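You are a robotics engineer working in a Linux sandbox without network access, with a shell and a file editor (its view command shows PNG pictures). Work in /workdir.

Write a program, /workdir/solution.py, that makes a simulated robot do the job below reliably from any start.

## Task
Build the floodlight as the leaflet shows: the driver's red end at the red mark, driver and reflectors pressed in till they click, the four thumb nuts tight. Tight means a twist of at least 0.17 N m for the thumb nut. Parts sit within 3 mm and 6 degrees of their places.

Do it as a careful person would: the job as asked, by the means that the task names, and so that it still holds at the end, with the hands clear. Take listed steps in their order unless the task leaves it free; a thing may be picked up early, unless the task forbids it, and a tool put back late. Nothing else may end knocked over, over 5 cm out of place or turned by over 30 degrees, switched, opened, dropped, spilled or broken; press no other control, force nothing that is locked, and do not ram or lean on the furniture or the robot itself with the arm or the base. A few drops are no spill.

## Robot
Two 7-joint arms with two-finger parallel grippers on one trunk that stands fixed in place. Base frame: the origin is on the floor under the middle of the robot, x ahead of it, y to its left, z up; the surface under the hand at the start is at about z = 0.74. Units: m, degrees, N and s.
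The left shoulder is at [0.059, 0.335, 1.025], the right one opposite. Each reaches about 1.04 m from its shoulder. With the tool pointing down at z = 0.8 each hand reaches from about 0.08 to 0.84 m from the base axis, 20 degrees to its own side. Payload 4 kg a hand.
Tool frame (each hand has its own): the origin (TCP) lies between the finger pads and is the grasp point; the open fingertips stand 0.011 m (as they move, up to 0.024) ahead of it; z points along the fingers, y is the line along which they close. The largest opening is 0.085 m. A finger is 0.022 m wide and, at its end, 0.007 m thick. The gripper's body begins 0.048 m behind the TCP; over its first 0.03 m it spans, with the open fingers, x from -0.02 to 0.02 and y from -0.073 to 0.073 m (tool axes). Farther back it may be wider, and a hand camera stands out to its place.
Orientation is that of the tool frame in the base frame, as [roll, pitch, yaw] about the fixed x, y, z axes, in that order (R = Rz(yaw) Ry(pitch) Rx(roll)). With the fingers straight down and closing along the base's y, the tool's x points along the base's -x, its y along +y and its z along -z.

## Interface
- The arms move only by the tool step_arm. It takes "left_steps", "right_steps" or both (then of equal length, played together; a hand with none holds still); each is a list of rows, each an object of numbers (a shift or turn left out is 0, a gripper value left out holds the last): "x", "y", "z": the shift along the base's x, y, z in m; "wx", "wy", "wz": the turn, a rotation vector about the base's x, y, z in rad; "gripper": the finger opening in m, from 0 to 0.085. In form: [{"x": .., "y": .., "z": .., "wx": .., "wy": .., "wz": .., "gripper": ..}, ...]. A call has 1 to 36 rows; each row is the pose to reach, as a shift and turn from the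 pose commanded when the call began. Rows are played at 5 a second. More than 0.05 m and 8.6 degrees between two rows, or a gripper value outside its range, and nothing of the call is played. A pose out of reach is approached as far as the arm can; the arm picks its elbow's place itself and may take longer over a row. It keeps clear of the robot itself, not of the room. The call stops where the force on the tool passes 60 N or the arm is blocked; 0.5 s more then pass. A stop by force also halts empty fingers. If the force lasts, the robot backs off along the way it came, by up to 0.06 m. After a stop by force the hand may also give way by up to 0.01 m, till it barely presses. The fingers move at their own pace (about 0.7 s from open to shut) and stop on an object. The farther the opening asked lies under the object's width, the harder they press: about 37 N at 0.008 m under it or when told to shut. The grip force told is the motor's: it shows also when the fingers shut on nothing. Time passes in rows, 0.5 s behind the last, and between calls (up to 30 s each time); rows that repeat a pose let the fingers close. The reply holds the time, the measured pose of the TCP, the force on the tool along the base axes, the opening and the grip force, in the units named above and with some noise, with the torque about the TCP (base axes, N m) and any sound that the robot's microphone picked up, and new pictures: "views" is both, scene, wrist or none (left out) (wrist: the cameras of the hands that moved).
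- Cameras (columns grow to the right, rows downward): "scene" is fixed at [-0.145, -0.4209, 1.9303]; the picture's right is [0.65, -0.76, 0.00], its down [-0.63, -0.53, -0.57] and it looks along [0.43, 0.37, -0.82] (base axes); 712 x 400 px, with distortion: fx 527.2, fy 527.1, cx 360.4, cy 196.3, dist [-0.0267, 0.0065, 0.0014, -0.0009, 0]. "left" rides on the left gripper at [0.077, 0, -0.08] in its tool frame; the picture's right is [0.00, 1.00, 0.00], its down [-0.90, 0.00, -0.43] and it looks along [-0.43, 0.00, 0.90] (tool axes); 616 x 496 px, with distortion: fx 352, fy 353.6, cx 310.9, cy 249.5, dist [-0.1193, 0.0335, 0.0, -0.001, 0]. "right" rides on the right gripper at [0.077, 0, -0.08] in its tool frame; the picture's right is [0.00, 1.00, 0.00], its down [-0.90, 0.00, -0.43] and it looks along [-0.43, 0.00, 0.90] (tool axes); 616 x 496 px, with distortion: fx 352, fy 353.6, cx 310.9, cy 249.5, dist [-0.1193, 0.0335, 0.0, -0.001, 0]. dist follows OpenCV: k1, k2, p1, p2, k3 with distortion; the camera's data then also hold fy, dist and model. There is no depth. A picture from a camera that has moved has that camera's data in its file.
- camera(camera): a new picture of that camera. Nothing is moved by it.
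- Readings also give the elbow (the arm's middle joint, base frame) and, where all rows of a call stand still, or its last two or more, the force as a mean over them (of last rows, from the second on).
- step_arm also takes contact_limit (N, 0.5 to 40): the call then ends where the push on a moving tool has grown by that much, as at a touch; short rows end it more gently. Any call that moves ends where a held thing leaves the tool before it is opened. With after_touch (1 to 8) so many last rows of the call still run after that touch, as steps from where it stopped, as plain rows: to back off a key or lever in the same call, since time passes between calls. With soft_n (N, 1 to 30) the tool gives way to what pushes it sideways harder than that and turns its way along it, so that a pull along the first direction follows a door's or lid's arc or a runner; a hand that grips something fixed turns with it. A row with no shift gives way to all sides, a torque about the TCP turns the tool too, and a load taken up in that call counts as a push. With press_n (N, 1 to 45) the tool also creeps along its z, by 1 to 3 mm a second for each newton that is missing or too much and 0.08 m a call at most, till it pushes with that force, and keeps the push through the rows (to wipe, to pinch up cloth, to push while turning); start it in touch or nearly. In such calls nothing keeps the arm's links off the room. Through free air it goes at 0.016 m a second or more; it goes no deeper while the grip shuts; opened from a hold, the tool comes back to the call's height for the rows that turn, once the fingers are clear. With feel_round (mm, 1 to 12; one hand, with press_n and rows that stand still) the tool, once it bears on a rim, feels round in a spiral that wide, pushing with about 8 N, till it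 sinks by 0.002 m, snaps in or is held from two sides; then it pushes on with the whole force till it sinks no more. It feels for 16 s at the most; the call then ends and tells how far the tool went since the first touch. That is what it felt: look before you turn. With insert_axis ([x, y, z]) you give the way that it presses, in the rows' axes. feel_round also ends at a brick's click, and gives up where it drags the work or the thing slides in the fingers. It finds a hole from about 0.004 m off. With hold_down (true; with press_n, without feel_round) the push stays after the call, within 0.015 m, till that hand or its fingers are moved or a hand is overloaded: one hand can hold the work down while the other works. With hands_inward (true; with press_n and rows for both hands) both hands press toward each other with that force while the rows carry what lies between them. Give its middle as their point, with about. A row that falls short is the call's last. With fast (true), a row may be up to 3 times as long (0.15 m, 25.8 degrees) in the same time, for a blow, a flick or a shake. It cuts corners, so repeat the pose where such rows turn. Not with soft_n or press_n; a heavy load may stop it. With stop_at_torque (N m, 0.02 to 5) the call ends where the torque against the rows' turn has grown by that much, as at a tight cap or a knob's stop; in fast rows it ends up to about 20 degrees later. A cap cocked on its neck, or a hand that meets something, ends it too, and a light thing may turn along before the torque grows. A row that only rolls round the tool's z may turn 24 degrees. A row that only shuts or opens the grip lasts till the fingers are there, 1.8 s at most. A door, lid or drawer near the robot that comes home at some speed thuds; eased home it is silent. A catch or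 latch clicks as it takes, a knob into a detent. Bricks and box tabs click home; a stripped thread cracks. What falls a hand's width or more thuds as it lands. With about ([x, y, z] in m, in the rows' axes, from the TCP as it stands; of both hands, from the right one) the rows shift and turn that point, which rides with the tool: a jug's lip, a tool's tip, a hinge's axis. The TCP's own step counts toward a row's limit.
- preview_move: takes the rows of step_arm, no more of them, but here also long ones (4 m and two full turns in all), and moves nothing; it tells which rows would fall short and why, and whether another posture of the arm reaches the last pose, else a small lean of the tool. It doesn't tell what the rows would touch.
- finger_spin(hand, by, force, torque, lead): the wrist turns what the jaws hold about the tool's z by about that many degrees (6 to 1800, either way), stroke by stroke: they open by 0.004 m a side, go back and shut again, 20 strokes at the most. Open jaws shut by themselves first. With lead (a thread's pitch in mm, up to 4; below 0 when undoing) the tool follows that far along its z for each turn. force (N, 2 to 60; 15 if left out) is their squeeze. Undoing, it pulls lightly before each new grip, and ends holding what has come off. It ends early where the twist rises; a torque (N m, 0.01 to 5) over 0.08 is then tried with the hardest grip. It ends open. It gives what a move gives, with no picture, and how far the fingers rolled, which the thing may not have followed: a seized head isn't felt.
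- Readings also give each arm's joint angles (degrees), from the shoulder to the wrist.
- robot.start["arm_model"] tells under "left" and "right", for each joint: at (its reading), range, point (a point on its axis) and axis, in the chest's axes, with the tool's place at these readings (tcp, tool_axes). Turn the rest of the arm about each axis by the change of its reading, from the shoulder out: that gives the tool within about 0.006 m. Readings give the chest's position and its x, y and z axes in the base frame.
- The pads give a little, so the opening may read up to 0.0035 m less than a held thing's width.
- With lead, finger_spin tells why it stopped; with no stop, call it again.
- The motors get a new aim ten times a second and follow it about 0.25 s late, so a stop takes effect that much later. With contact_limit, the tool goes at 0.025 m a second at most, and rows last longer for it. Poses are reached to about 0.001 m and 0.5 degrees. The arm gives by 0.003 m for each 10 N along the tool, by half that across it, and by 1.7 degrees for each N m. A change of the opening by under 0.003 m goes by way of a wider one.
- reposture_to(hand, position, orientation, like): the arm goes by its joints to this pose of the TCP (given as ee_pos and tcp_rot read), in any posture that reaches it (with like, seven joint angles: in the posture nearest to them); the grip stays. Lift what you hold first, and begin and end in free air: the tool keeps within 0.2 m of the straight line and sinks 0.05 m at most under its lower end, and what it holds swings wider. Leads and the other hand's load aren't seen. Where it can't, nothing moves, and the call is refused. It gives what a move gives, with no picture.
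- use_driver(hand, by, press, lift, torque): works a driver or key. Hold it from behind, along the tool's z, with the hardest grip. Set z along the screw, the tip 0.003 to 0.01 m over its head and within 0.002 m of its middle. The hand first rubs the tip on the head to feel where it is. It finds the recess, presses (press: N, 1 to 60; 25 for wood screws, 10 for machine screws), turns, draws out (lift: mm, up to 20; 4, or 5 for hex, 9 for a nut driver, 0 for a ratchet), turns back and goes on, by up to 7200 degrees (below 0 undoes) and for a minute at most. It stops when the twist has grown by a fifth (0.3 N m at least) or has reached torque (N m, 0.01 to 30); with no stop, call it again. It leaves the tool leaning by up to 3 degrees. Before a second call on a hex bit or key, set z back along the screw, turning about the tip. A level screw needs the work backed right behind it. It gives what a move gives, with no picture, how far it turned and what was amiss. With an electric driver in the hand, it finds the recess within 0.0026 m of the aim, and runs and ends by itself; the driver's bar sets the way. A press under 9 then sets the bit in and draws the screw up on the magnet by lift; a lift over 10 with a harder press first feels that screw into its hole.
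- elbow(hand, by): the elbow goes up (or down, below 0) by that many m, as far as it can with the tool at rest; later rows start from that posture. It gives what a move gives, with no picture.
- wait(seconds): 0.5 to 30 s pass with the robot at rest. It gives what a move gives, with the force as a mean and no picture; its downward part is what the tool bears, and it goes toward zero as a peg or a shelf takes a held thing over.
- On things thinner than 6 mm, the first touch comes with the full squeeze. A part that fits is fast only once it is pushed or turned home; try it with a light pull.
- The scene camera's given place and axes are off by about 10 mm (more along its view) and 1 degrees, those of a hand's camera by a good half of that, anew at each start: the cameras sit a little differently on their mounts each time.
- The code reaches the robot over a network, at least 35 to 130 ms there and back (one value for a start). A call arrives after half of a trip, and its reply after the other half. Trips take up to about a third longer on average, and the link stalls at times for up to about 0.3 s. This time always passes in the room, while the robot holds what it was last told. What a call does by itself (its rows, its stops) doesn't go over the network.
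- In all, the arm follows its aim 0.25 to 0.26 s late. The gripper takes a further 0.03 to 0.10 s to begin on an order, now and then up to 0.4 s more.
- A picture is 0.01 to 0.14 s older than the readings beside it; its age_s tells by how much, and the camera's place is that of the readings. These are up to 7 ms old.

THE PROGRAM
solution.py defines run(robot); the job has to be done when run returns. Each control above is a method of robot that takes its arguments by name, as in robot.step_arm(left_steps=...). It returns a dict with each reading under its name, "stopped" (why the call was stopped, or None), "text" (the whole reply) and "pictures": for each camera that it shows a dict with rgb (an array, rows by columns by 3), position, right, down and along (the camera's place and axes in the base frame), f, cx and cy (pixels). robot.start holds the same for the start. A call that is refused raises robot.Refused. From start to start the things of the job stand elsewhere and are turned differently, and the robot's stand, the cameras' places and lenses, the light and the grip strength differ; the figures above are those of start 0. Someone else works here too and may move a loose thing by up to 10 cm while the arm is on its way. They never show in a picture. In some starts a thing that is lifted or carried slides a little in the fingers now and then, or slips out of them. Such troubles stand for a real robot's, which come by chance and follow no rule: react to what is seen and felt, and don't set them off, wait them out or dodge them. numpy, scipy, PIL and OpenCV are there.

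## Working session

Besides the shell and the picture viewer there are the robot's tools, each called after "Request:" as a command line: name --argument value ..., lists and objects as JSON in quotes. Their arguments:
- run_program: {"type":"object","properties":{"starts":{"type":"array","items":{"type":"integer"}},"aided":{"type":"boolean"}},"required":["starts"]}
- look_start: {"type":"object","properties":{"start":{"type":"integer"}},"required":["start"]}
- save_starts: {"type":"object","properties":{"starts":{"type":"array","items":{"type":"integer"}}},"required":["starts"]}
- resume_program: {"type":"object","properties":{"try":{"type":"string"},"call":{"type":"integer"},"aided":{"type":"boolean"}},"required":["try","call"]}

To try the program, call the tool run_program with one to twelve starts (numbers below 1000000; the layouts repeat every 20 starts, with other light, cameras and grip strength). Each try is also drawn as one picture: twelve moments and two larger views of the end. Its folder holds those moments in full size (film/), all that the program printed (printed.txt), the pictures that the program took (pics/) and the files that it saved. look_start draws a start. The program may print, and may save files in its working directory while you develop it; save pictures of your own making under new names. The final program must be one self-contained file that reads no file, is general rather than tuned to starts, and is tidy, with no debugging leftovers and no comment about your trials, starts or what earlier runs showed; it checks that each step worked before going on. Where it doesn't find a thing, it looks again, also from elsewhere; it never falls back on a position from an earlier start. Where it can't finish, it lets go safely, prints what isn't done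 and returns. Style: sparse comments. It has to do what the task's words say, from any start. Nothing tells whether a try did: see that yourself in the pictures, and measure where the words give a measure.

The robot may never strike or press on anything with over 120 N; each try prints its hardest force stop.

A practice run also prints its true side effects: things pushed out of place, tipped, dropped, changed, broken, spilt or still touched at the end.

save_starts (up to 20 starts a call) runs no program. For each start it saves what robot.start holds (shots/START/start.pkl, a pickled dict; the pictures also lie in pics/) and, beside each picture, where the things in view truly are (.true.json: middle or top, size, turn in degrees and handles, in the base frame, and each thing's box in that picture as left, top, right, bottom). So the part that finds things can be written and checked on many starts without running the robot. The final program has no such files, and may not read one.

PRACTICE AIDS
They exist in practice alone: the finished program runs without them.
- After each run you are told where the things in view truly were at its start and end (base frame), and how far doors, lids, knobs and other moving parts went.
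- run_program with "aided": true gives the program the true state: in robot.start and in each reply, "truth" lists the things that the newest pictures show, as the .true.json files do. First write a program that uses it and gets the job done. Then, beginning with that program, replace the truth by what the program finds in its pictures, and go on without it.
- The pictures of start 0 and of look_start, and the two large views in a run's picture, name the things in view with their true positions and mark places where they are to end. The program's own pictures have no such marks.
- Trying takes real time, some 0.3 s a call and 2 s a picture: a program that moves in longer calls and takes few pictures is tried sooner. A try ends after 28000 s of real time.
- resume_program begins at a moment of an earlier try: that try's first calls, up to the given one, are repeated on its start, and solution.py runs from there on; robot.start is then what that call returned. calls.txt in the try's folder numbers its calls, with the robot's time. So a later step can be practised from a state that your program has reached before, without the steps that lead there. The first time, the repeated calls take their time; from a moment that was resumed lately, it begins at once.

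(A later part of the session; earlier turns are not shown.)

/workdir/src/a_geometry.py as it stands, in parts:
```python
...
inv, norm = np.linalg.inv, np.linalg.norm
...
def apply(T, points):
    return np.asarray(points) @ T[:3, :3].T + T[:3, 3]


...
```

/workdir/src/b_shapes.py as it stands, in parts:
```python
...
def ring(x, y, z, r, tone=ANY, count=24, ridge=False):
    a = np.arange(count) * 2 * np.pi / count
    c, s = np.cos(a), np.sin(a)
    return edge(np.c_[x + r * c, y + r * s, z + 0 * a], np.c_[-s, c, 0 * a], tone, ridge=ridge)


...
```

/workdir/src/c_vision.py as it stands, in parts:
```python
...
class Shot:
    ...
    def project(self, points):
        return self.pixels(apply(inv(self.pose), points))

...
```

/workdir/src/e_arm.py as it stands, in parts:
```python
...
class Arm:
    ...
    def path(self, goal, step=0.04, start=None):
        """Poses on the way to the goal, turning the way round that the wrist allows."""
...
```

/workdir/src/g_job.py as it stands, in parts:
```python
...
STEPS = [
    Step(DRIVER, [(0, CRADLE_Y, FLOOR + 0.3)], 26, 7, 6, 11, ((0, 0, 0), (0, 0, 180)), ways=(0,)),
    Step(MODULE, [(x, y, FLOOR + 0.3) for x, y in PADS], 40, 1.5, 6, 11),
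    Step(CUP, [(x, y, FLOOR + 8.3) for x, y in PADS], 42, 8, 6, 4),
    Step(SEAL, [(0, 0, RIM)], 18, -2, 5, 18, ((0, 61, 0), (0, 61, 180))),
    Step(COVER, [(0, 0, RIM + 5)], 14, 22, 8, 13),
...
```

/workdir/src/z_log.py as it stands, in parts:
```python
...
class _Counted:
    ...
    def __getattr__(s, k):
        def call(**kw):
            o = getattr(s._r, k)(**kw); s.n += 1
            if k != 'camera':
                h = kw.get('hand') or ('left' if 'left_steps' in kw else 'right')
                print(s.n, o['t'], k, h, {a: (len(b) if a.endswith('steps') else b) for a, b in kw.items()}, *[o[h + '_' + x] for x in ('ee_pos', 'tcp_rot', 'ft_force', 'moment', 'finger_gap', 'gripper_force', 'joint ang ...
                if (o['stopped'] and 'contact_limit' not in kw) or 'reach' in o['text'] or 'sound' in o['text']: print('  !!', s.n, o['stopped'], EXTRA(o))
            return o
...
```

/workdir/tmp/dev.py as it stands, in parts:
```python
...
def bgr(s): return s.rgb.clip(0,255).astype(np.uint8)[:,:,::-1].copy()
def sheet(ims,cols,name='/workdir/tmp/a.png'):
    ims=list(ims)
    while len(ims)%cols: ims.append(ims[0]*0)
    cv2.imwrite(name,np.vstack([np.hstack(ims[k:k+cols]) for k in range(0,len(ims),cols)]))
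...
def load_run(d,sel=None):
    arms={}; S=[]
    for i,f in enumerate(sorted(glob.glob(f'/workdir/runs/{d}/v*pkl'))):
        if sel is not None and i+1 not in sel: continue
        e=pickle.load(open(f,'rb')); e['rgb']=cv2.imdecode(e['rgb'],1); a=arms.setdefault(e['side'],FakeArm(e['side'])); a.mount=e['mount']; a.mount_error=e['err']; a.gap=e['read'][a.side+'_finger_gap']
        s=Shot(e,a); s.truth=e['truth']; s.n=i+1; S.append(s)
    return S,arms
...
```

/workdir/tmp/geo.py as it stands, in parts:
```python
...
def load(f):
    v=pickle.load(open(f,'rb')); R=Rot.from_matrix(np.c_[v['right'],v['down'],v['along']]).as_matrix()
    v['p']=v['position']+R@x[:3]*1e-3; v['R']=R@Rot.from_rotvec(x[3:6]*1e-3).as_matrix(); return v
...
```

```bash
cd /workdir && ls runs/006_start0 | head -100 | tr '\n' ' '; echo; grep -v cand runs/006_start0/printed.txt | cut -c1-330 | head -120
```

```text
calls.txt calls_full.txt film film.png pics printed.txt solution.py state146.txt state194.txt state242.txt state296.txt state352.txt state46.txt state97.txt v001_right.pkl v002_right.pkl v003_right.pkl v004_right.pkl v005_left.pkl v006_left.pkl v007_left.pkl v008_left.pkl v009_left.pkl v010_left.pkl v011_left.pkl v012_left.pkl v013_left.pkl v014_right.pkl v015_right.pkl v016_right.pkl v017_right.pkl v018_right.pkl v019_right.pkl v020_right.pkl v021_right.pkl v022_right.pkl v023_right.pkl v024_right.pkl v025_right.pkl v026_right.pkl v027_right.pkl v028_right.pkl v029_right.pkl v030_right.pkl v031_right.pkl v032_right.pkl v033_right.pkl v034_right.pkl v035_right.pkl v036_right.pkl v037_right.pkl v038_right.pkl v039_right.pkl v040_right.pkl v041_right.pkl v042_right.pkl v043_right.pkl v044_right.pkl v045_right.pkl v046_right.pkl v047_right.pkl v048_right.pkl v049_right.pkl v050_right.pkl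 v051_right.pkl v052_right.pkl v053_right.pkl v054_right.pkl v055_right.pkl v056_right.pkl v057_right.pkl v058_right.pkl v059_right.pkl v060_right.pkl v061_right.pkl v062_right.pkl 
init left 7 [-0.5  1.6 -1.9 -7.8  0.5  1.5]
fine left 7 [-0.6  1.7 -2.1 -7.5  1.   0.7]
init right 24 [ 0.2 -1.2 11.6  3.6 -7.4 -9. ]
fine right 24 [ 0.2 -1.2 11.7  3.8 -7.2 -9. ]
driver right 0.19 call 46
  seen 0.88 294 [ 373.9 -113.   746.7] -99.1 tilt 0.9 ('true', [0.373, -0.113, 0.758], -99.0, 0, [0.746, 0.77])
  grasp cost 0.19 wind 134 room 0.017
  gap 0.0263 [ 0.3  0.4 -0.3]
  held 21 0.83 95 [ 0.4  0.2  0.2 -3.4  1.2 -0.5]
  housing 0.97 369 [ 0.8 -0.5  0.5 -0.2 -0.2  1.7]
  off [-0.9  0.7 59.8 -3.4  1.7 -5.9]
  held 22 0.88 100 [ 0.2 -0.1  0.  -4.  -3.4  0.1]
  housing 0.94 224 [ 0.1 -0.1  0.3 -0.  -0.1  0. ]
  off [ 0.1  0.  22.1 -8.6 -1.3  2.5]
  held 23 0.89 101 [-0.  -0.1  0.  -2.3 -0.2  0. ]
  housing 0.9 173 [-0.1 -0.1  0.3 -0.1 -0.  -0.8]
  off [ -0.2  -0.9  13.8 -11.3  -1.3   3.1]
  over [ -0.   -0.3 -14.  -10.5  -2.   -0.2] [ 0.3  0.1 -0.5] 0.0263 
  feel True [ 0.2  0.5 -0.3  7.  -0.2 -0.2] [ 0.4 -0.6  0.4] 0.0263 
  press [ 0.2  0.5 -0.3  7.  -0.2 -0.2] [-0.8 -1.1  5.2] 0.0263 []
  press 10 [ 0.2  0.5 -0.3  7.  -0.2 -0.2] [-1.2 -3.6  9. ] 0.0263 []
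  press 15 [ 0.2  0.5 -0.3  7.  -0.2 -0.2] [-3.2 -6.9 15. ] 0.0263 []
  press 20 [ 0.2  0.5 -0.3  7.  -0.2 -0.2] [-3.8 -7.9 18.1] 0.0263 []
  press 25 [ 0.2  0.5 -0.3  7.  -0.2 -0.2] [-4.8 -9.5 22.5] 0.0263 []
  press 30 [ 0.2  0.5 -0.2  7.  -0.2 -0.2] [ -5.  -10.   28.5] 0.0263 []
  held 24 0.91 104 [-0.  -0.2  0.1 -6.5 -0.4  0.7]
  housing 0.95 417 [ 0.1  0.6  0.   0.  -0.3  0.5]
  seated 0.81 139 [-0.1 -0.   0.3 -5.5  3.4  0.2] ('true', [0.361, 0.207, 0.77], 4.0, 0, [0.758, 0.782])
LED module right 0.16 call 97
  seen 0.97 217 [445.3 -93.6 754.8] 89.8 tilt 0.4 ('true', [0.444, -0.093, 0.759], -90.0, 0, [0.754, 0.765])
  grasp cost 0.16 wind 122 room 0.041
  gap 0.0398 [-0.3 -0.2 -0.2]
  held 28 0.96 90 [ 0.5  0.3 -0.5  1.4 -0.3 -0.9]
  housing 0.92 322 [-0.2 -0.1  0.1 -0.1 -0.2 -0.4]
  off [ 0.9  0.7 59.3  3.2 -2.1  1.6]
  held 29 0.95 89 [-0.   0.   0.1  3.5  0.9  1.4]
  housing 0.9 245 [-0.1  0.2  0.  -0.3 -0.5  0.1]
  off [-0.5 -0.5 23.3 -0.   0.5  2.6]
  held 30 0.93 87 [-0.  -0.   0.  -1.7  0.2 -1.6]
  housing 0.86 219 [ 0.2 -0.2  0.1 -0.3 -0.6 -0.9]
  off [ 0.3  0.3 13.7  1.1 -0.8  1.1]
  over [ -0.1  -0.2 -14.1  -1.3  -0.6   6.8] [-0.2  0.4 -0.9] 0.0398 
  feel False [0.1 0.1 0.4 0.4 2.9 1.6] [-0.6 -0.2  2.9] 0.0398 
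  press [0.  0.2 0.4 0.4 2.9 1.6] [-0.7 -2.2  5. ] 0.0398 []
  held 31 0.88 82 [ 0.   0.   0.1  3.3 -7.6  4.9]
  housing 0.94 395 [ 0.2  0.2 -0.1 -0.2 -0.2  0.6]
  seated 0.92 103 [-0.2 -0.4 -0.1 -3.1 -6.7 -0.7] ('true', [0.315, 0.145, 0.763], 4.0, 0, [0.758, 0.769])
LED module right 0.18 call 146
  seen 1.0 224 [ 445.  -165.8  754.6] 89.8 tilt 0.6 ('true', [0.444, -0.165, 0.759], -90.0, 0, [0.754, 0.765])
  grasp cost 0.18 wind 114 room 0.025
  gap 0.04 [ 0.4 -0.4 -1.1]
  held 35 0.99 92 [ 0.8  0.2 -0.1 -2.6  1.8 -0.3]
  housing 0.92 514 [ 0.2  0.1 -0.3 -0.  -0.1  0.1]
  off [ 0.7  0.6 58.9 -2.7  1.2  4.8]
  held 36 0.95 88 [ 0.   0.1 -0.1  2.6  4.2 -1.1]
  housing 0.92 327 [-0.3 -0.1  0.2  0.1 -0.2 -1.1]
  off [ 0.9 -0.4 23.3 -1.6  7.   1.4]
  held 37 0.94 87 [-0.   0.   0.  -0.1 -0.2  0.9]
  housing 0.9 300 [ 0.1  0.1  0.   0.1 -0.3  1.1]
  off [ 0.4  0.  14.2 -1.7 -2.1 -4.5]
  over [ -0.6   0.7 -13.1   1.9  -0.1  -5.2] [ 0.  -0.5 -0.5] 0.04 
  feel False [-0.1 -0.4  0.4 -5.   1.6  5.3] [0.8 0.7 0.4] 0.04 
  press [-0.1 -0.3  0.5 -3.3 -0.1  5.3] [-1.  -1.   3.4] 0.04 []
  held 38 0.76 71 [ 0.  -0.1  0.1 -2.2 -4.8  0.4]
  housing 0.93 537 [ 0.  -0.1 -0.1  0.  -0.1 -0.1]
  seated 0.87 97 [-0.1 -0.8  0.  -6.5 -5.9 -5.3] ('true', [0.365, 0.149, 0.763], 4.0, 0, [0.758, 0.769])
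LED module right 0.2 call 194
  seen 1.0 224 [445.7 -21.4 754.6] 89.8 tilt 0.4 ('true', [0.445, -0.021, 0.759], -90.0, 0, [0.754, 0.765])
  grasp cost 0.2 wind 129 room 0.016
  gap 0.0398 [-0.9 -0.9  0.1]
  held 42 1.0 93 [-0.1  0.3  0.3  1.9  5.2  1.8]
  housing 0.94 523 [-0.2  0.1 -0.3 -0.3 -0.  -1. ]
  off [-1.5 -0.8 60.4 -0.8  5.3  7.7]
  held 43 0.98 91 [ 0.1 -0.  -0.  -3.3 -6.7 -1.7]
  housing 0.87 394 [ 0.1 -0.1  0.1 -0.2 -0.2  0.6]
  off [-0.  -0.4 23.8 -0.8 -6.6 -3.7]
  held 44 0.96 89 [-0.   0.   0.1  1.6  0.2  2. ]
  housing 0.83 327 [-0.3  0.1  0.1 -0.1 -0.1  0.2]
  off [ 0.4 -0.5 14.   1.5 -0.7 -0.1]
  over [ -0.1   0.7 -14.6  -0.6   0.3  -1.3] [-0.1 -0.6 -0.5] 0.0398 
  feel True [  0.1   0.  -10.1  -0.6  -1.4  -1.3] [ 1.4 -0.1 -0.8] 0.0398 
  press [ 0.3 -0.1  0.  -2.3 -4.9 -1.3] [2.1 0.9 5.9] 0.0398 []
  held 45 0.74 70 [ 0.1 -0.  -0.1 -4.2 -0.4 -3. ]
  housing 0.93 515 [ 0.1 -0.1 -0.  -0.1 -0.  -1. ]
  seated 0.92 103 [-0.  -0.6 -0.  -6.4 -7.6 -5. ] ('true', [0.415, 0.153, 0.763], 4.0, 0, [0.758, 0.769])
reflector right 0.17 call 242
  seen 1.0 144 [ 622.  -139.5  740.5] 0.0 tilt 0.4 ('true', [0.621, -0.139, 0.749], 123.0, 0, [0.74, 0.759])
  grasp cost 0.17 wind 124 room 0.013
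  gap 0.0407 [ 0.2  0.3 -0.5]
  held 49 0.57 34 [  3.   -0.3  -1.   -2.5 -60.5   0.1]
  housing 0.92 434 [0.3 0.2 0.  0.1 0.3 1.2]
  off [  0.7  -1.3  50.7  -4.5 -59.9  -1.8]
  held 50 0.71 41 [ -2.   -0.5   1.1 -33.6  85.8  -0.3]
  housing 0.87 374 [-0.3 -0.1  0.3  0.  -0.1  0.8]
  off [ -1.3  -0.3  17.  -37.3  85.2  -2.3]
  held 51 0.59 35 [-0.7 -0.1  0.5 -7.6 15.9 -0. ]
  housing 0.87 344 [-0.1  0.1 -0.1 -0.   0.1  0.3]
  off [-0.4  0.1  7.4 -7.  21.6 -4.2]
  over [-0.1  0.3 -6.5 -1.8 -6.6  6. ] [-0.3 -0.1  1. ] 0.0407 
  feel False [-0.6 -0.4 -0.7 -0.4  4.1 -0.5] [-0.5 -1.5  3.5] 0.0407 
  press [-1.  -0.5 -0.4 -0.4  2.4 -0.6] [ 0.6 -1.8  4.8] 0.0407 []
  press 10 [-1.  -0.2 -0.1  1.3  0.7 -0.7] [-0.9 -1.4 10.4] 0.0407 []
  press 15 [-1.1  0.4  1.2 -2.2 -1.1 -0.7] [-1.3 -4.1 14.8] 0.0407 []
  press 20 [-1.2  0.5  1.6 -3.9 -4.6 -0.9] [-1.6 -6.7 18.8] 0.0407 []
  press 25 [-1.6  0.6  6.7 -5.7 -4.6 -0.9] [-1.4 -6.5 20.5] 0.0404 []
  press 30 [-1.7  0.6  8.3 -0.4 -4.6 -0.9] [-2.2 -9.  29.8] 0.0404 []
  held 52 0.59 35 [-1.3  0.1  1.6 -1.5 40.3 -0. ]
  housing 0.93 567 [ 0.3 -0.2 -0.1  0.1  0.4 -0.5]
  seated 0.89 64 [-0.1 -0.1  0.6  0.7  1.7 -0. ] ('true', [0.315, 0.145, 0.776], -130.0, 0, [0.766, 0.785])
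reflector right 0.18 call 296
  seen 1.0 144 [ 366.8 -285.8  740.5] -0.0 tilt 0.3 ('true', [0.366, -0.286, 0.749], 167.0, 0, [0.74, 0.759])
  grasp cost 0.18 wind 114 room 0.057
  gap 0.0416 [-1.  -0.7  0.3]
  held 56 0.55 36 [  2.2  -0.3  -0.9  10.8 -36.9   0. ]
  housing 0.88 570 [ 0.2  0.2 -0.2  0.  -0.   0.1]
  off [  1.9  -0.3  48.7  14.7 -42.2  -1.4]
  held 57 0.77 49 [ -2.3  -0.3   1.3 -34.6  72.8  -0.1]
  housing 0.81 389 [-0.2  0.   0.1  0.1  0.  -0.2]
  off [ -1.9  -0.8  17.4 -39.2  69.9  -1.2]
  held 58 0.7 45 [ -0.2   0.1   0.2 -11.1  12.8  -0. ]
```

```bash
cd /workdir && grep -i -n -E "click|sound|thud" runs/006_start0/calls_full.txt runs/006_start0/calls.txt | cut -c1-500 | head; head -5 runs/006_start0/calls.txt | cut -c1-300
```

```text
1 1.2 s step_arm
2 2.4 s step_arm
3 10.2 s step_arm
4 13.9 s step_arm
5 15.7 s step_arm
```

```bash
cd /workdir && sed -n 60,82p runs/006_start0/calls_full.txt | cut -c1-400; python3 -c "
import pickle
s=pickle.load(open('shots/0/start.pkl','rb'))
print(s.keys()); print(s['text'])
"; cat shots/0/pics/*scene.true.json | head -c 5000
```

```text
83 165.9 step_arm right {'right_steps': 3} [0.3616, 0.2061, 0.8039] [179.5, -0.2, -175.6] [-0.9, 0.0, -0.4] [0.02, 0.02, 0.0] 0.0263 36.4 [36.3, 69.9, -64.8, 64.4, 60.3, 77.2, 91.5] None []
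84 167.1 step_arm right {'right_steps': 3} [0.3612, 0.2061, 0.8036] [179.5, -0.2, -175.6] [0.8, -0.1, -1.7] [-0.01, -0.01, -0.01] 0.0263 35.8 [36.3, 69.9, -64.8, 64.5, 60.2, 77.1, 91.4] None []
85 168.3 step_arm right {'right_steps': 3} [0.3611, 0.2059, 0.8034] [178.8, 0.0, -175.6] [0.3, 0.1, -0.5] [0.01, 0.02, 0.01] 0.0263 36.6 [35.8, 69.7, -64.9, 65.6, 60.5, 76.2, 91.0] None []
86 172.4 step_arm right {'right_steps': 17, 'contact_limit': 4} [0.3608, 0.2068, 0.7897] [179.8, -0.1, -175.6] [0.4, -0.6, 0.4] [-0.16, -0.05, -0.02] 0.0263 36.3 [36.6, 71.4, -64.9, 64.5, 61.6, 76.8, 90.9] stopped in row 17 (right hand): the force on the tool changed by as much as was asked; the commanded pose now lies on the row's line, as far along as the tool got ['heard: snap', "stopped in row
87 174.2 step_arm right {'right_steps': 6, 'press_n': 6} [0.3608, 0.2068, 0.7897] [179.8, -0.1, -175.6] [-0.8, -1.1, 5.2] [-0.28, -0.01, -0.03] 0.0263 35.9 [36.6, 71.3, -64.8, 64.5, 61.5, 76.7, 90.9] None []
88 176.0 step_arm right {'right_steps': 6, 'press_n': 10} [0.3608, 0.2068, 0.7897] [179.8, -0.1, -175.6] [-1.2, -3.6, 9.0] [-0.28, 0.03, 0.03] 0.0263 36.0 [36.6, 71.3, -64.7, 64.5, 61.5, 76.7, 90.9] None []
89 177.8 step_arm right {'right_steps': 6, 'press_n': 15} [0.3608, 0.2068, 0.7897] [179.8, -0.1, -175.6] [-3.2, -6.9, 15.0] [-0.29, 0.03, -0.01] 0.0263 36.4 [36.6, 71.3, -64.7, 64.4, 61.4, 76.7, 91.0] None []
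90 179.7 step_arm right {'right_steps': 6, 'press_n': 20} [0.3608, 0.2068, 0.7897] [179.8, -0.1, -175.6] [-3.8, -7.9, 18.1] [-0.32, 0.07, -0.03] 0.0263 35.5 [36.6, 71.3, -64.6, 64.4, 61.4, 76.6, 91.0] None []
91 181.5 step_arm right {'right_steps': 6, 'press_n': 25} [0.3608, 0.2068, 0.7897] [179.8, -0.1, -175.6] [-4.8, -9.5, 22.5] [-0.38, 0.12, -0.06] 0.0263 36.2 [36.7, 71.3, -64.6, 64.4, 61.3, 76.6, 91.0] None []
92 183.3 step_arm right {'right_steps': 6, 'press_n': 30} [0.3608, 0.2068, 0.7896] [179.8, -0.1, -175.6] [-5.0, -10.0, 28.5] [-0.52, 0.18, -0.02] 0.0263 36.1 [36.6, 71.3, -64.5, 64.5, 61.3, 76.5, 91.0] None []
94 184.8 step_arm right {'right_steps': 4, 'press_n': 1} [0.3608, 0.2068, 0.7896] [179.7, -0.1, -175.6] [0.3, 0.7, -0.8] [-0.09, -0.04, -0.01] 0.0263 36.7 [36.6, 71.1, -64.3, 64.6, 61.0, 76.3, 91.0] None []
95 186.3 step_arm right {'right_steps': 3} [0.361, 0.2061, 0.7894] [179.8, -0.1, -175.6] [-0.8, -1.8, -0.1] [-0.05, 0.0, 0.0] 0.0349 0.0 [36.6, 71.1, -64.2, 64.7, 61.0, 76.3, 91.0] None []
96 188.3 step_arm right {'right_steps': 7} [0.3609, 0.2078, 0.8504] [179.7, -0.1, -175.6] [0.4, 0.2, -0.4] [-0.05, 0.0, 0.03] 0.0354 0.0 [37.2, 66.4, -65.6, 61.2, 57.3, 81.7, 93.4] None []
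98 192.1 step_arm right {'right_steps': 15} [0.4456, -0.1552, 0.8619] [179.9, 0.1, 89.8] [-0.8, -0.2, -0.2] [0.0, -0.06, -0.02] 0.052 0.0 [-11.5, 42.0, -56.6, 105.2, 42.1, 56.6, 26.5] None []
100 193.8 step_arm right {'right_steps': 5} [0.4454, -0.0925, 0.8421] [179.9, 0.1, 89.8] [0.5, 0.1, 0.0] [-0.01, 0.02, 0.01] 0.052 0.0 [-1.1, 46.2, -53.8, 100.6, 44.1, 56.9, 19.6] None []
102 195.9 step_arm right {'right_steps': 6} [0.444, -0.0946, 0.7881] [-179.9, -0.3, 89.8] [0.6, -0.8, -0.3] [0.01, 0.0, 0.0] 0.052 0.1 [0.6, 50.9, -49.6, 103.6, 49.8, 50.1, 15.5] None []
103 197.1 step_arm right {'right_steps': 3} [0.4456, -0.0932, 0.7891] [179.8, 0.1, 89.8] [0.3, -0.1, 0.9] [0.0, -0.01, 0.0] 0.052 0.1 [1.2, 50.7, -49.4, 103.3, 49.8, 50.5, 15.2] None []
104 198.4 step_arm right {'right_steps': 3} [0.4456, -0.0933, 0.789] [179.8, 0.0, 89.8] [0.1, 0.8, 0.7] [-0.01, -0.01, -0.03] 0.052 0.2 [1.2, 50.7, -49.4, 103.3, 49.8, 50.5, 15.2] None []
105 200.0 step_arm right {'right_steps': 5, 'contact_limit': 6} [0.4451, -0.094, 0.7792] [-179.5, 0.0, 89.7] [0.1, -0.1, 0.2] [-0.02, 0.01, 0.04] 0.052 0.0 [1.3, 51.9, -48.7, 103.2, 50.2, 49.8, 15.3] None []
106 201.2 step_arm right {'right_steps': 3} [0.445, -0.094, 0.7793] [179.7, 0.0, 90.3] [-1.1, 0.3, -0.3] [0.01, -0.01, 0.02] 0.052 0.1 [1.6, 51.5, -48.4, 103.8, 51.0, 49.2, 14.8] None []
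107 202.4 step_arm right {'right_steps': 3} [0.4449, -0.0937, 0.7783] [179.8, 0.0, 89.8] [-0.4, 1.1, 0.0] [-0.03, 0.0, -0.04] 0.052 0.1 [1.8, 51.5, -48.2, 103.9, 51.0, 49.0, 14.3] None []
108 203.7 step_arm right {'right_steps': 3} [0.4459, -0.0933, 0.7794] [-179.5, 0.0, 89.7] [-0.5, 0.3, 0.6] [0.01, 0.01, -0.02] 0.052 0.0 [1.4, 52.0, -48.7, 103.0, 50.1, 49.9, 15.4] None []
109 204.9 step_arm right {'right_steps': 3} [0.4455, -0.0932, 0.7784] [179.8, 0.0, 89.8] [-0.1, -0.7, -0.5] [0.0, -0.02, -0.01] 0.052 0.1 [1.8, 51.6, -48.2, 103.7, 50.9, 49.1, 14.4] None []
dict_keys(['stopped', 'text', 't', 'left_ee_pos', 'left_tcp_rot', 'left_ft_force', 'left_moment', 'left_finger_gap', 'left_gripper_force', 'left_joint angles', 'left_elbow', 'right_ee_pos', 'right_tcp_rot', 'right_ft_force', 'right_moment', 'right_finger_gap', 'right_gripper_force', 'right_joint angles', 'right_elbow', 'chest position', 'chest axes', 'pictures', 'arm_model'])
t: 0.0
left_ee_pos: [0.4314, 0.1589, 1.0774]
left_tcp_rot: [-180.0, 0.0, 180.0]
left_ft_force: [0.3, -0.6, -0.5]
left_moment: [0.01, -0.01, 0.0]
left_finger_gap: 0.0851
left_gripper_force: 0.1
left_joint angles: [-10.0, 19.7, -49.1, 83.9, 14.8, 83.2, 140.8]
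left_elbow: [0.1916, 0.3617, 1.4219]
right_ee_pos: [0.4694, -0.274, 1.0721]
right_tcp_rot: [-180.0, 0.1, 180.0]
right_ft_force: [0.7, 0.2, 0.3]
right_moment: [-0.02, 0.03, -0.01]
right_finger_gap: 0.0851
right_gripper_force: 0.1
right_joint angles: [-38.1, 32.2, -77.9, 83.7, 31.5, 88.9, 141.7]
right_elbow: [0.2261, -0.4737, 1.3859]
chest position: [0.0001, 0.0001, 1.0248]
chest axes: [[1.0, 0.0004, 0.0], [-0.0004, 1.0, 0.0], [0.0, 0.0, 1.0]]
{"time_s": 0.0, "things": [{"name": "floodlight housing", "centre": [0.363, 0.185, 0.772], "size": [0.206, 0.168, 0.064], "yaw": 4.0, "tilt": 0, "foot_top_z": [0.74, 0.803], "box": [261, 165, 356, 249]}, {"name": "led module", "centre": [0.445, -0.021, 0.759], "size": [0.04, 0.04, 0.011], "yaw": -90.0, "tilt": 0, "foot_top_z": [0.754, 0.765], "box": [379, 220, 400, 239]}, {"name": "led module", "centre": [0.444, -0.093, 0.759], "size": [0.04, 0.04, 0.011], "yaw": -90.0, "tilt": 0, "foot_top_z": [0.754, 0.765], "box": [400, 235, 422, 256]}, {"name": "led module", "centre": [0.444, -0.165, 0.759], "size": [0.04, 0.04, 0.011], "yaw": -90.0, "tilt": 0, "foot_top_z": [0.754, 0.765], "box": [423, 251, 446, 272]}, {"name": "seal frame", "centre": [0.342, 0.429, 0.76], "size": [0.19, 0.14, 0.005], "yaw": -75.0, "tilt": 0, "foot_top_z": [0.758, 0.763], "box": [207, 136, 284, 195]}, {"name": "glazed cover", "centre": [0.501, 0.471, 0.778], "size": [0.19, 0.14, 0.041], "yaw": -75.0, "tilt": 0, "foot_top_z": [0.758, 0.799], "box": [232, 100, 311, 153]}, {"name": "led driver", "centre": [0.373, -0.113, 0.758], "size": [0.096, 0.026, 0.024], "yaw": -99.0, "tilt": 0, "foot_top_z": [0.746, 0.77], "box": [384, 251, 418, 287]}, {"name": "reflector cup", "centre": [0.369, -0.021, 0.755], "size": [0.042, 0.042, 0.019], "yaw": 90.0, "tilt": 0, "foot_top_z":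 [0.746, 0.765], "box": [363, 241, 379, 256]}, {"name": "reflector cup", "centre": [0.366, -0.286, 0.749], "size": [0.042, 0.042, 0.019], "yaw": 167.0, "tilt": 0, "foot_top_z": [0.74, 0.759], "box": [447, 305, 465, 322]}, {"name": "reflector cup", "centre": [0.621, -0.139, 0.749], "size": [0.042, 0.042, 0.019], "yaw": 123.0, "tilt": 0, "foot_top_z": [0.74, 0.759], "box": [456, 204, 473, 218]}, {"name": "thumb nut", "centre": [0.333, 0.057, 0.748], "size": [0.025, 0.025, 0.016], "yaw": -43.0, "tilt": 0, "foot_top_z": [0.74, 0.756], "box": [334, 237, 344, 248]}, {"name": "thumb nut", "centre": [0.32, -0.018, 0.754], "size": [0.025, 0.025, 0.016], "yaw": -164.0, "tilt": 0, "foot_top_z": [0.746, 0.762], "box": [352, 256, 362, 267]}, {"name": "thumb nut", "centre": [0.259, -0.061, 0.754], "size": [0.025, 0.025, 0.016], "yaw": 18.0, "tilt": 0, "foot_top_z": [0.746, 0.762], "box": [350, 283, 360, 295]}, {"name": "thumb nut", "centre": [0.253, -0.171, 0.754], "size": [0.025, 0.025, 0.016], "yaw": 68.0, "tilt": 0, "foot_top_z": [0.746, 0.762], "box": [383, 312, 394, 324]}, {"name": "address label", "centre": [0.545, -0.395, 0.815], "size": [0.076, 0.114, 0.0], "yaw": -90.0, "tilt": 0, "foot_top_z": [0.814, 0.816], "box": [515, 251, 552, 304]}, {"name": "label feeder", "centre": [0.571, -0.395, 0.777], "size": [0.12, 0.118, 0.075], "yaw": -90.0, "tilt": 0, "foot_top_z": [0.74, 0.815], "box": [508, 240, 555, 308]}]}
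```

```bash
cd /workdir && grep -n "heard" runs/006_start0/calls_full.txt | cut -c1-260; grep -o "heard[^']*" runs/006_start0/calls_full.txt; echo; tail -22 runs/006_start0/calls_full.txt | cut -c1-260; grep -v cand runs/006_start0/printed.txt | tail -28 | cut -c1-250; sed -i "s/'sound' in o\['text'\]/'heard' in o['text']/" src/z_log.py
```

```text
63:86 172.4 step_arm right {'right_steps': 17, 'contact_limit': 4} [0.3608, 0.2068, 0.7897] [179.8, -0.1, -175.6] [0.4, -0.6, 0.4] [-0.16, -0.05, -0.02] 0.0263 36.3 [36.6, 71.4, -64.9, 64.5, 61.6, 76.8, 90.9] stopped in row 17 (right hand): the force on the to
234:285 440.3 step_arm right {'right_steps': 9, 'contact_limit': 4} [0.3147, 0.1445, 0.7971] [177.5, 2.3, -175.5] [-0.5, -1.5, 3.5] [-0.11, 0.09, 0.01] 0.0407 29.0 [29.9, 63.5, -64.5, 88.2, 63.5, 66.2, 77.2] None ['heard: snap']
283:341 518.2 step_arm right {'right_steps': 10, 'contact_limit': 4} [0.3642, 0.1487, 0.7968] [178.0, 2.8, -175.7] [0.7, -1.2, 3.4] [-0.13, 0.05, -0.01] 0.0416 29.7 [28.4, 65.3, -63.8, 81.4, 63.1, 68.7, 84.5] None ['heard: snap']
heard: snap
heard: snap
heard: snap

342 520.0 step_arm right {'right_steps': 6, 'press_n': 6} [0.3643, 0.1488, 0.7967] [178.1, 2.9, -175.7] [0.1, -0.2, 6.2] [-0.19, 0.02, -0.04] 0.0416 29.6 [28.5, 65.3, -63.7, 81.4, 63.1, 68.8, 84.5] None []
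343 521.8 step_arm right {'right_steps': 6, 'press_n': 10} [0.3642, 0.149, 0.7964] [178.2, 3.0, -175.7] [-0.9, -2.0, 9.3] [-0.26, -0.01, 0.0] 0.0416 29.4 [28.7, 65.2, -63.5, 81.3, 63.1, 68.8, 84.4] None []
344 523.6 step_arm right {'right_steps': 6, 'press_n': 15} [0.3644, 0.1496, 0.7954] [178.0, 3.1, -175.7] [-1.3, -3.9, 15.0] [-0.21, 0.01, -0.04] 0.042 29.2 [28.7, 65.3, -63.4, 81.5, 63.2, 68.5, 84.3] None []
345 525.5 step_arm right {'right_steps': 6, 'press_n': 20} [0.3645, 0.1497, 0.7951] [177.8, 3.2, -175.7] [-1.6, -6.7, 20.7] [-0.11, 0.0, -0.02] 0.042 29.2 [28.6, 65.2, -63.4, 81.7, 63.4, 68.1, 84.2] None []
346 527.3 step_arm right {'right_steps': 6, 'press_n': 25} [0.3652, 0.1499, 0.7899] [177.7, 3.3, -175.8] [-1.2, -6.2, 20.4] [-0.08, -0.03, -0.07] 0.0418 29.0 [28.6, 65.6, -63.0, 81.9, 63.8, 67.5, 83.9] None []
347 529.1 step_arm right {'right_steps': 6, 'press_n': 30} [0.3656, 0.15, 0.7884] [177.9, 3.4, -175.6] [-3.0, -8.6, 28.8] [-0.22, 0.04, -0.03] 0.0418 36.5 [28.8, 65.7, -62.8, 81.8, 63.9, 67.5, 84.0] None []
349 530.9 step_arm right {'right_steps': 4, 'press_n': 1} [0.3653, 0.1495, 0.7882] [178.0, 3.1, -175.6] [2.4, 0.1, 1.0] [0.03, -0.11, -0.02] 0.0418 35.5 [28.7, 65.7, -62.7, 81.7, 63.5, 67.5, 84.4] None []
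350 532.3 step_arm right {'right_steps': 3} [0.364, 0.1495, 0.7883] [178.0, 3.1, -175.6] [0.9, -0.1, 0.1] [0.01, 0.01, -0.01] 0.0518 0.0 [28.8, 65.6, -62.7, 81.9, 63.5, 67.4, 84.2] None []
351 534.5 step_arm right {'right_steps': 8} [0.3638, 0.1488, 0.848] [178.0, 3.1, -175.6] [0.2, -0.2, 0.0] [0.03, 0.02, 0.01] 0.0518 0.0 [28.2, 60.7, -65.3, 79.4, 58.6, 72.5, 87.3] None []
353 537.4 step_arm right {'right_steps': 10} [0.4111, -0.063, 0.8634] [180.0, -0.3, 135.0] [0.5, 0.6, 0.6] [-0.02, 0.0, 0.02] 0.0544 0.1 [-0.7, 47.7, -63.7, 101.5, 47.9, 62.7, 55.3] None []
355 539.2 step_arm right {'right_steps': 5} [0.3689, -0.0196, 0.8416] [-180.0, 0.2, 135.0] [0.0, 0.6, 0.1] [0.01, -0.05, 0.01] 0.0544 0.0 [8.7, 48.4, -60.5, 103.5, 49.4, 59.2, 45.8] None []
357 541.3 step_arm right {'right_steps': 6} [0.3685, -0.0218, 0.7904] [-180.0, 0.1, 135.0] [0.2, -0.7, -0.6] [0.02, -0.02, 0.02] 0.0544 0.1 [10.7, 52.9, -56.2, 106.3, 55.6, 53.6, 41.3] None []
358 542.5 step_arm right {'right_steps': 3} [0.3694, -0.0214, 0.7927] [-180.0, 0.2, 135.0] [-0.9, 0.8, 0.0] [0.0, 0.0, 0.02] 0.0544 0.0 [10.6, 52.8, -56.4, 106.0, 55.4, 53.9, 41.6] None []
359 544.5 step_arm right {'right_steps': 7, 'contact_limit': 6} [0.3701, -0.0211, 0.7768] [-180.0, -0.4, 135.0] [0.1, 0.6, 0.6] [0.01, 0.01, -0.03] 0.0544 0.1 [11.0, 54.3, -54.9, 106.4, 57.0, 51.9, 40.9] None []
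360 546.0 step_arm right {'right_steps': 3} [0.3699, -0.021, 0.7768] [-180.0, 0.2, 135.0] [-0.8, -0.2, -0.1] [0.01, -0.01, 0.02] 0.0544 0.0 [11.5, 54.1, -54.7, 106.4, 57.1, 52.1, 40.4] None []
361 547.2 step_arm right {'right_steps': 3} [0.3687, -0.021, 0.7769] [-180.0, 0.1, 135.0] [0.6, 0.3, -0.3] [-0.04, -0.03, 0.0] 0.0544 0.1 [11.6, 54.0, -54.6, 106.6, 57.1, 52.0, 40.2] None []
362 548.4 step_arm right {'right_steps': 3} [0.369, -0.0217, 0.778] [179.9, -0.4, 135.0] [0.3, -0.8, -0.2] [-0.03, -0.01, 0.01] 0.0544 0.1 [10.9, 54.1, -55.0, 106.6, 56.9, 51.9, 40.8] None []
363 549.6 step_arm right {'right_steps': 3} [0.3699, -0.0212, 0.7768] [180.0, 0.1, 135.0] [0.0, 0.4, 0.9] [-0.01, 0.0, 0.04] 0.0544 0.0 [11.5, 54.1, -54.6, 106.4, 57.1, 52.1, 40.4] None []
364 550.8 step_arm right {'right_steps': 3} [0.3699, -0.0212, 0.7768] [180.0, 0.1, 135.0] [0.8, -0.6, 0.5] [0.01, 0.0, 0.0] 0.0544 0.0 [11.5, 54.1, -54.6, 106.4, 57.1, 52.1, 40.4] None []
365 552.0 step_arm right {'right_steps': 3} [0.3694, -0.0201, 0.778] [180.0, 0.1, 135.0] [-0.6, 0.6, 0.0] [-0.04, -0.02, 0.02] 0.0544 0.0 [11.6, 54.0, -54.7, 106.4, 56.9, 52.2, 40.4] None []
366 553.3 step_arm right {'right_steps': 3} [0.3693, -0.0216, 0.7769] [180.0, 0.1, 135.0] [0.4, -0.4, -0.2] [0.02, -0.01, 0.0] 0.0544 0.1 [11.5, 54.0, -54.6, 106.6, 57.1, 52.0, 40.3] None []
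367 554.7 step_arm right {'right_steps': 3} [0.3694, -0.0216, 0.7769] [180.0, 0.1, 135.0] [-1.5, -0.5, -0.4] [0.01, 0.0, 0.01] 0.0337 0.1 [11.5, 54.0, -54.6, 106.6, 57.1, 52.0, 40.3] None []
  press 30 [-0.7  1.3  8.1 -1.9 -8.1 -1.7] [-3.  -8.6 28.8] 0.0418 []
  held 59 0.79 52 [  2.2   0.    4.8 -12.2   2.5   0. ]
  housing 0.87 593 [ 0.2 -0.1 -0.2  0.1  0.2  0.5]
  seated 0.9 65 [-0.6  0.5  0.7 -5.8  2.   0. ] ('true', [0.365, 0.15, 0.776], -83.0, 0, [0.766, 0.785])
reflector right 0.25 call 352
  seen 1.0 144 [369.4 -21.1 746.9] -0.0 tilt 0.3 ('true', [0.369, -0.021, 0.755], 90.0, 0, [0.746, 0.765])
  grasp cost 0.25 wind 90 room 0.012
  gap 0.0337 [-1.5 -0.5 -0.4]
Traceback (most recent call last):
  File "solution.py", line 1046, in run
    _run(_Counted(robot))
    ~~~~^^^^^^^^^^^^^^^^^
  File "solution.py", line 989, in run
    Builder(robot).build()
    ~~~~~~~~~~~~~~~~~~~~^^
  File "solution.py", line 985, in build
    self.fit(step, seat)
    ~~~~~~~~^^^^^^^^^^^^
  File "solution.py", line 974, in fit
    self.pick(arm, step, seat, thing)
    ~~~~~~~~~^^^^^^^^^^^^^^^^^^^^^^^^
  File "solution.py", line 913, in pick
    raise Trouble(f'the fingers did not close on the {thing.shape.name}')
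<run_path>.Trouble: the fingers did not close on the reflector
```

```bash
cd /workdir && cat tmp/dev.py && cat > tmp/v1.py <<'E'
import sys; sys.path.insert(0,'/workdir/tmp')
import pickle, cv2, numpy as np, glob
d=sys.argv[1]; crop=eval(sys.argv[2]); z=float(sys.argv[3]); cols=int(sys.argv[4]); ims=[]
for n in sys.argv[5:]:
    p=pickle.load(open(glob.glob(f'{d}/v{int(n):03d}_*.pkl')[0],'rb'))
    im=cv2.imdecode(p['rgb'],1)[:,:,::-1]
    if crop: im=im[crop[1]:crop[3],crop[0]:crop[2]]
    im=cv2.resize(np.ascontiguousarray(im),None,fx=z,fy=z,interpolation=cv2.INTER_CUBIC if z>1 else cv2.INTER_AREA)
    cv2.putText(im,n,(4,16),0,0.6,(0,0,255),2); ims.append(im)
while len(ims)%cols: ims.append(ims[0]*0)
cv2.imwrite('/workdir/tmp/a.png',np.vstack([np.hstack(ims[i:i+cols]) for i in range(0,len(ims),cols)]))
E
python3 tmp/v1.py runs/006_start0 "(200,220,420,400)" 2.5 2 49 50 51 56
```

```text
import glob,pickle,types,sys
for _f in sorted(glob.glob('/workdir/src/[a-y]_*.py')): exec(compile(open(_f).read(),_f,'exec'))
class FakeArm:
    def __init__(s,side='left',err=None):
        s.side=side; s.gap=.085; s.mount=np.eye(4); s.mount[:3]=np.c_[[0,1,0],[-.9026,0,-.4305],[-.4305,0,.9026],[.077,0,-.08]]
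        s.mount_error=np.eye(4) if err is None else pose(err[:3]*1e-3,err[3:6]*1e-3); s.held=None
def shot(f,arm):
    d=pickle.load(open(f,'rb')); arm.gap=d['read'][arm.side+'_finger_gap']; return Shot(d,arm)
def files(r): return sorted(glob.glob(f'/workdir/runs/{r:03d}_*/v*pkl'))
def bgr(s): return s.rgb.clip(0,255).astype(np.uint8)[:,:,::-1].copy()
def sheet(ims,cols,name='/workdir/tmp/a.png'):
    ims=list(ims)
    while len(ims)%cols: ims.append(ims[0]*0)
    cv2.imwrite(name,np.vstack([np.hstack(ims[k:k+cols]) for k in range(0,len(ims),cols)]))
np.set_printoptions(suppress=True,linewidth=170,precision=2)
def overlay(s,things,others=(),zoom=1,crop=None):
    im=cv2.resize(bgr(s),None,fx=zoom,fy=zoom,interpolation=cv2.INTER_CUBIC); allp=[]
    for t in things:
        l,uv,n,e=visible_edges(s,t,others)
        if len(uv)<1: continue
        m,st=find_edges(s,uv,n,e,2.0); allp.append(uv)
        for p,a,b in zip(uv,m,st): cv2.circle(im,tuple((((p+.5)*zoom-.5)*16).round().astype(int)),12,(0,255,0) if b>2.5 and abs(a)<1 else (255,0,255),-1,cv2.LINE_AA,4)
    if crop:
        c=(np.vstack(allp).mean(0) if allp else np.array([308,248]))*zoom
        im=cv2.getRectSubPix(im,crop,tuple(c.round()))
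    return im
def load_run(d,sel=None):
    arms={}; S=[]
    for i,f in enumerate(sorted(glob.glob(f'/workdir/runs/{d}/v*pkl'))):
        if sel is not None and i+1 not in sel: continue
        e=pickle.load(open(f,'rb')); e['rgb']=cv2.imdecode(e['rgb'],1); a=arms.setdefault(e['side'],FakeArm(e['side'])); a.mount=e['mount']; a.mount_error=e['err']; a.gap=e['read'][a.side+'_finger_gap']
        s=Shot(e,a); s.truth=e['truth']; s.n=i+1; S.append(s)
    return S,arms
NAMES={'floodlight housing':HOUSING,'led module':MODULE,'seal frame':SEAL,'glazed cover':COVER,'led driver':DRIVER,'reflector cup':CUP,'thumb nut':NUT}
def true_things(start):
    T={}
    import json
    for c in ('scene','left','right'):
        for t in json.load(open(f'/workdir/shots/{start%20}/pics/000_{c}.true.json'))['things']:
            if t['name'] in NAMES:
                th=Thing(NAMES[t['name']],at(*t['centre'],t['yaw'])@at(0,-.014*(t['name']=='floodlight housing'),-t['size'][2]/2)); th.tilt=t['tilt']; T[tuple(t['centre'])]=th
    return list(T.values())
```

View /workdir/tmp/a.png

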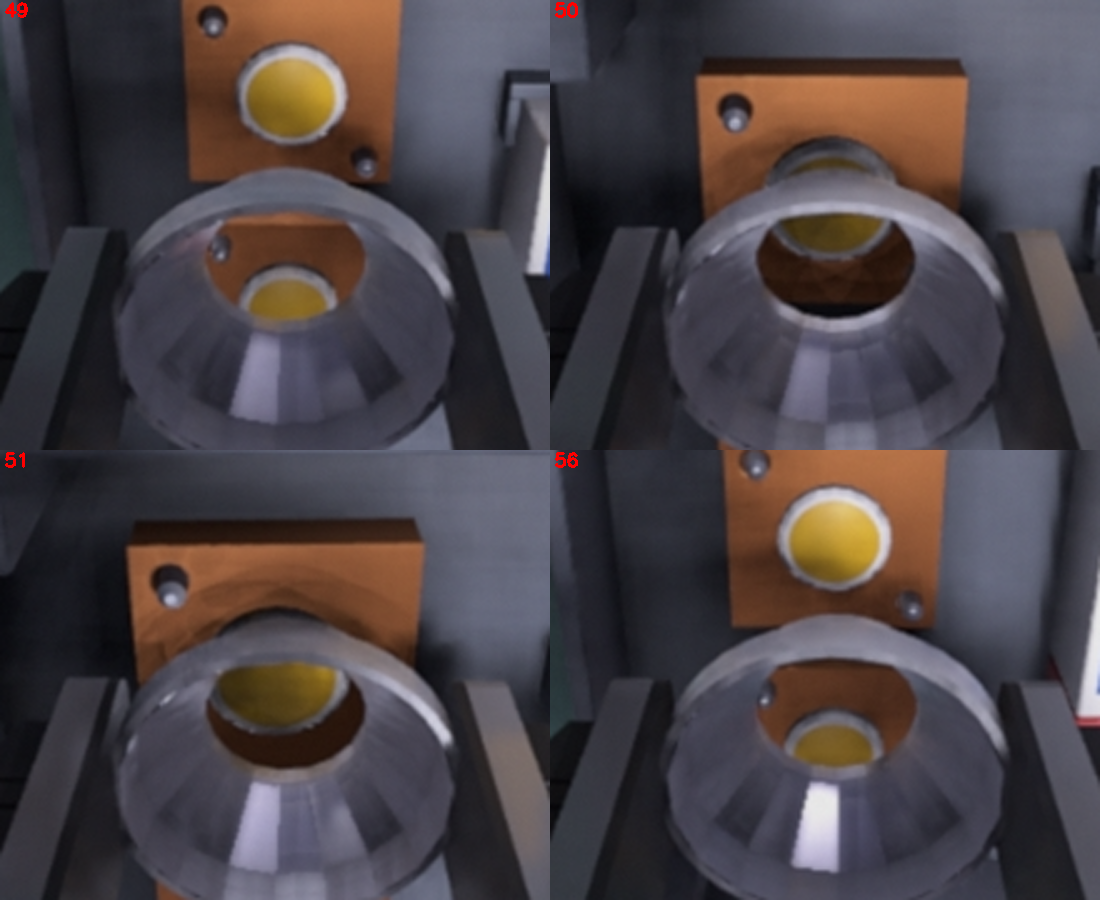

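```bash
cd /workdir && cat > tmp/c1.py <<'E'
import sys; sys.path.insert(0,'/workdir/tmp')
import dev; from dev import *
dev.LOG=lambda *a:None
S,arms=load_run('006_start0',[49,50,56,57])
step=STEPS[2]; ims=[]
for s in S:
    T=s.tool@inv(step.holds[0])
    z=5
    im=cv2.resize(np.clip(bgr(s)*1.5,0,255).astype(np.uint8),None,fx=z,fy=z,interpolation=cv2.INTER_CUBIC)
    for r,h,c in ((21,19,(0,255,0)),(19.6,19,(0,255,255)),(10.85,0,(255,0,0)),(10.85,3,(255,255,0)),(13,0,(0,0,255)),(21,15,(255,0,255))):
        uv=s.project(apply(T,ring(0,0,h,r,count=40)[:,:3]))
        for p in uv: cv2.circle(im,tuple((((p+.5)*z-.5)*16).round().astype(int)),20,c,-1,cv2.LINE_AA,4)
    ims.append(im[275*z:410*z,235*z:395*z])
sheet(ims,2)
E
python3 tmp/c1.py
```

```text
(no output)
```

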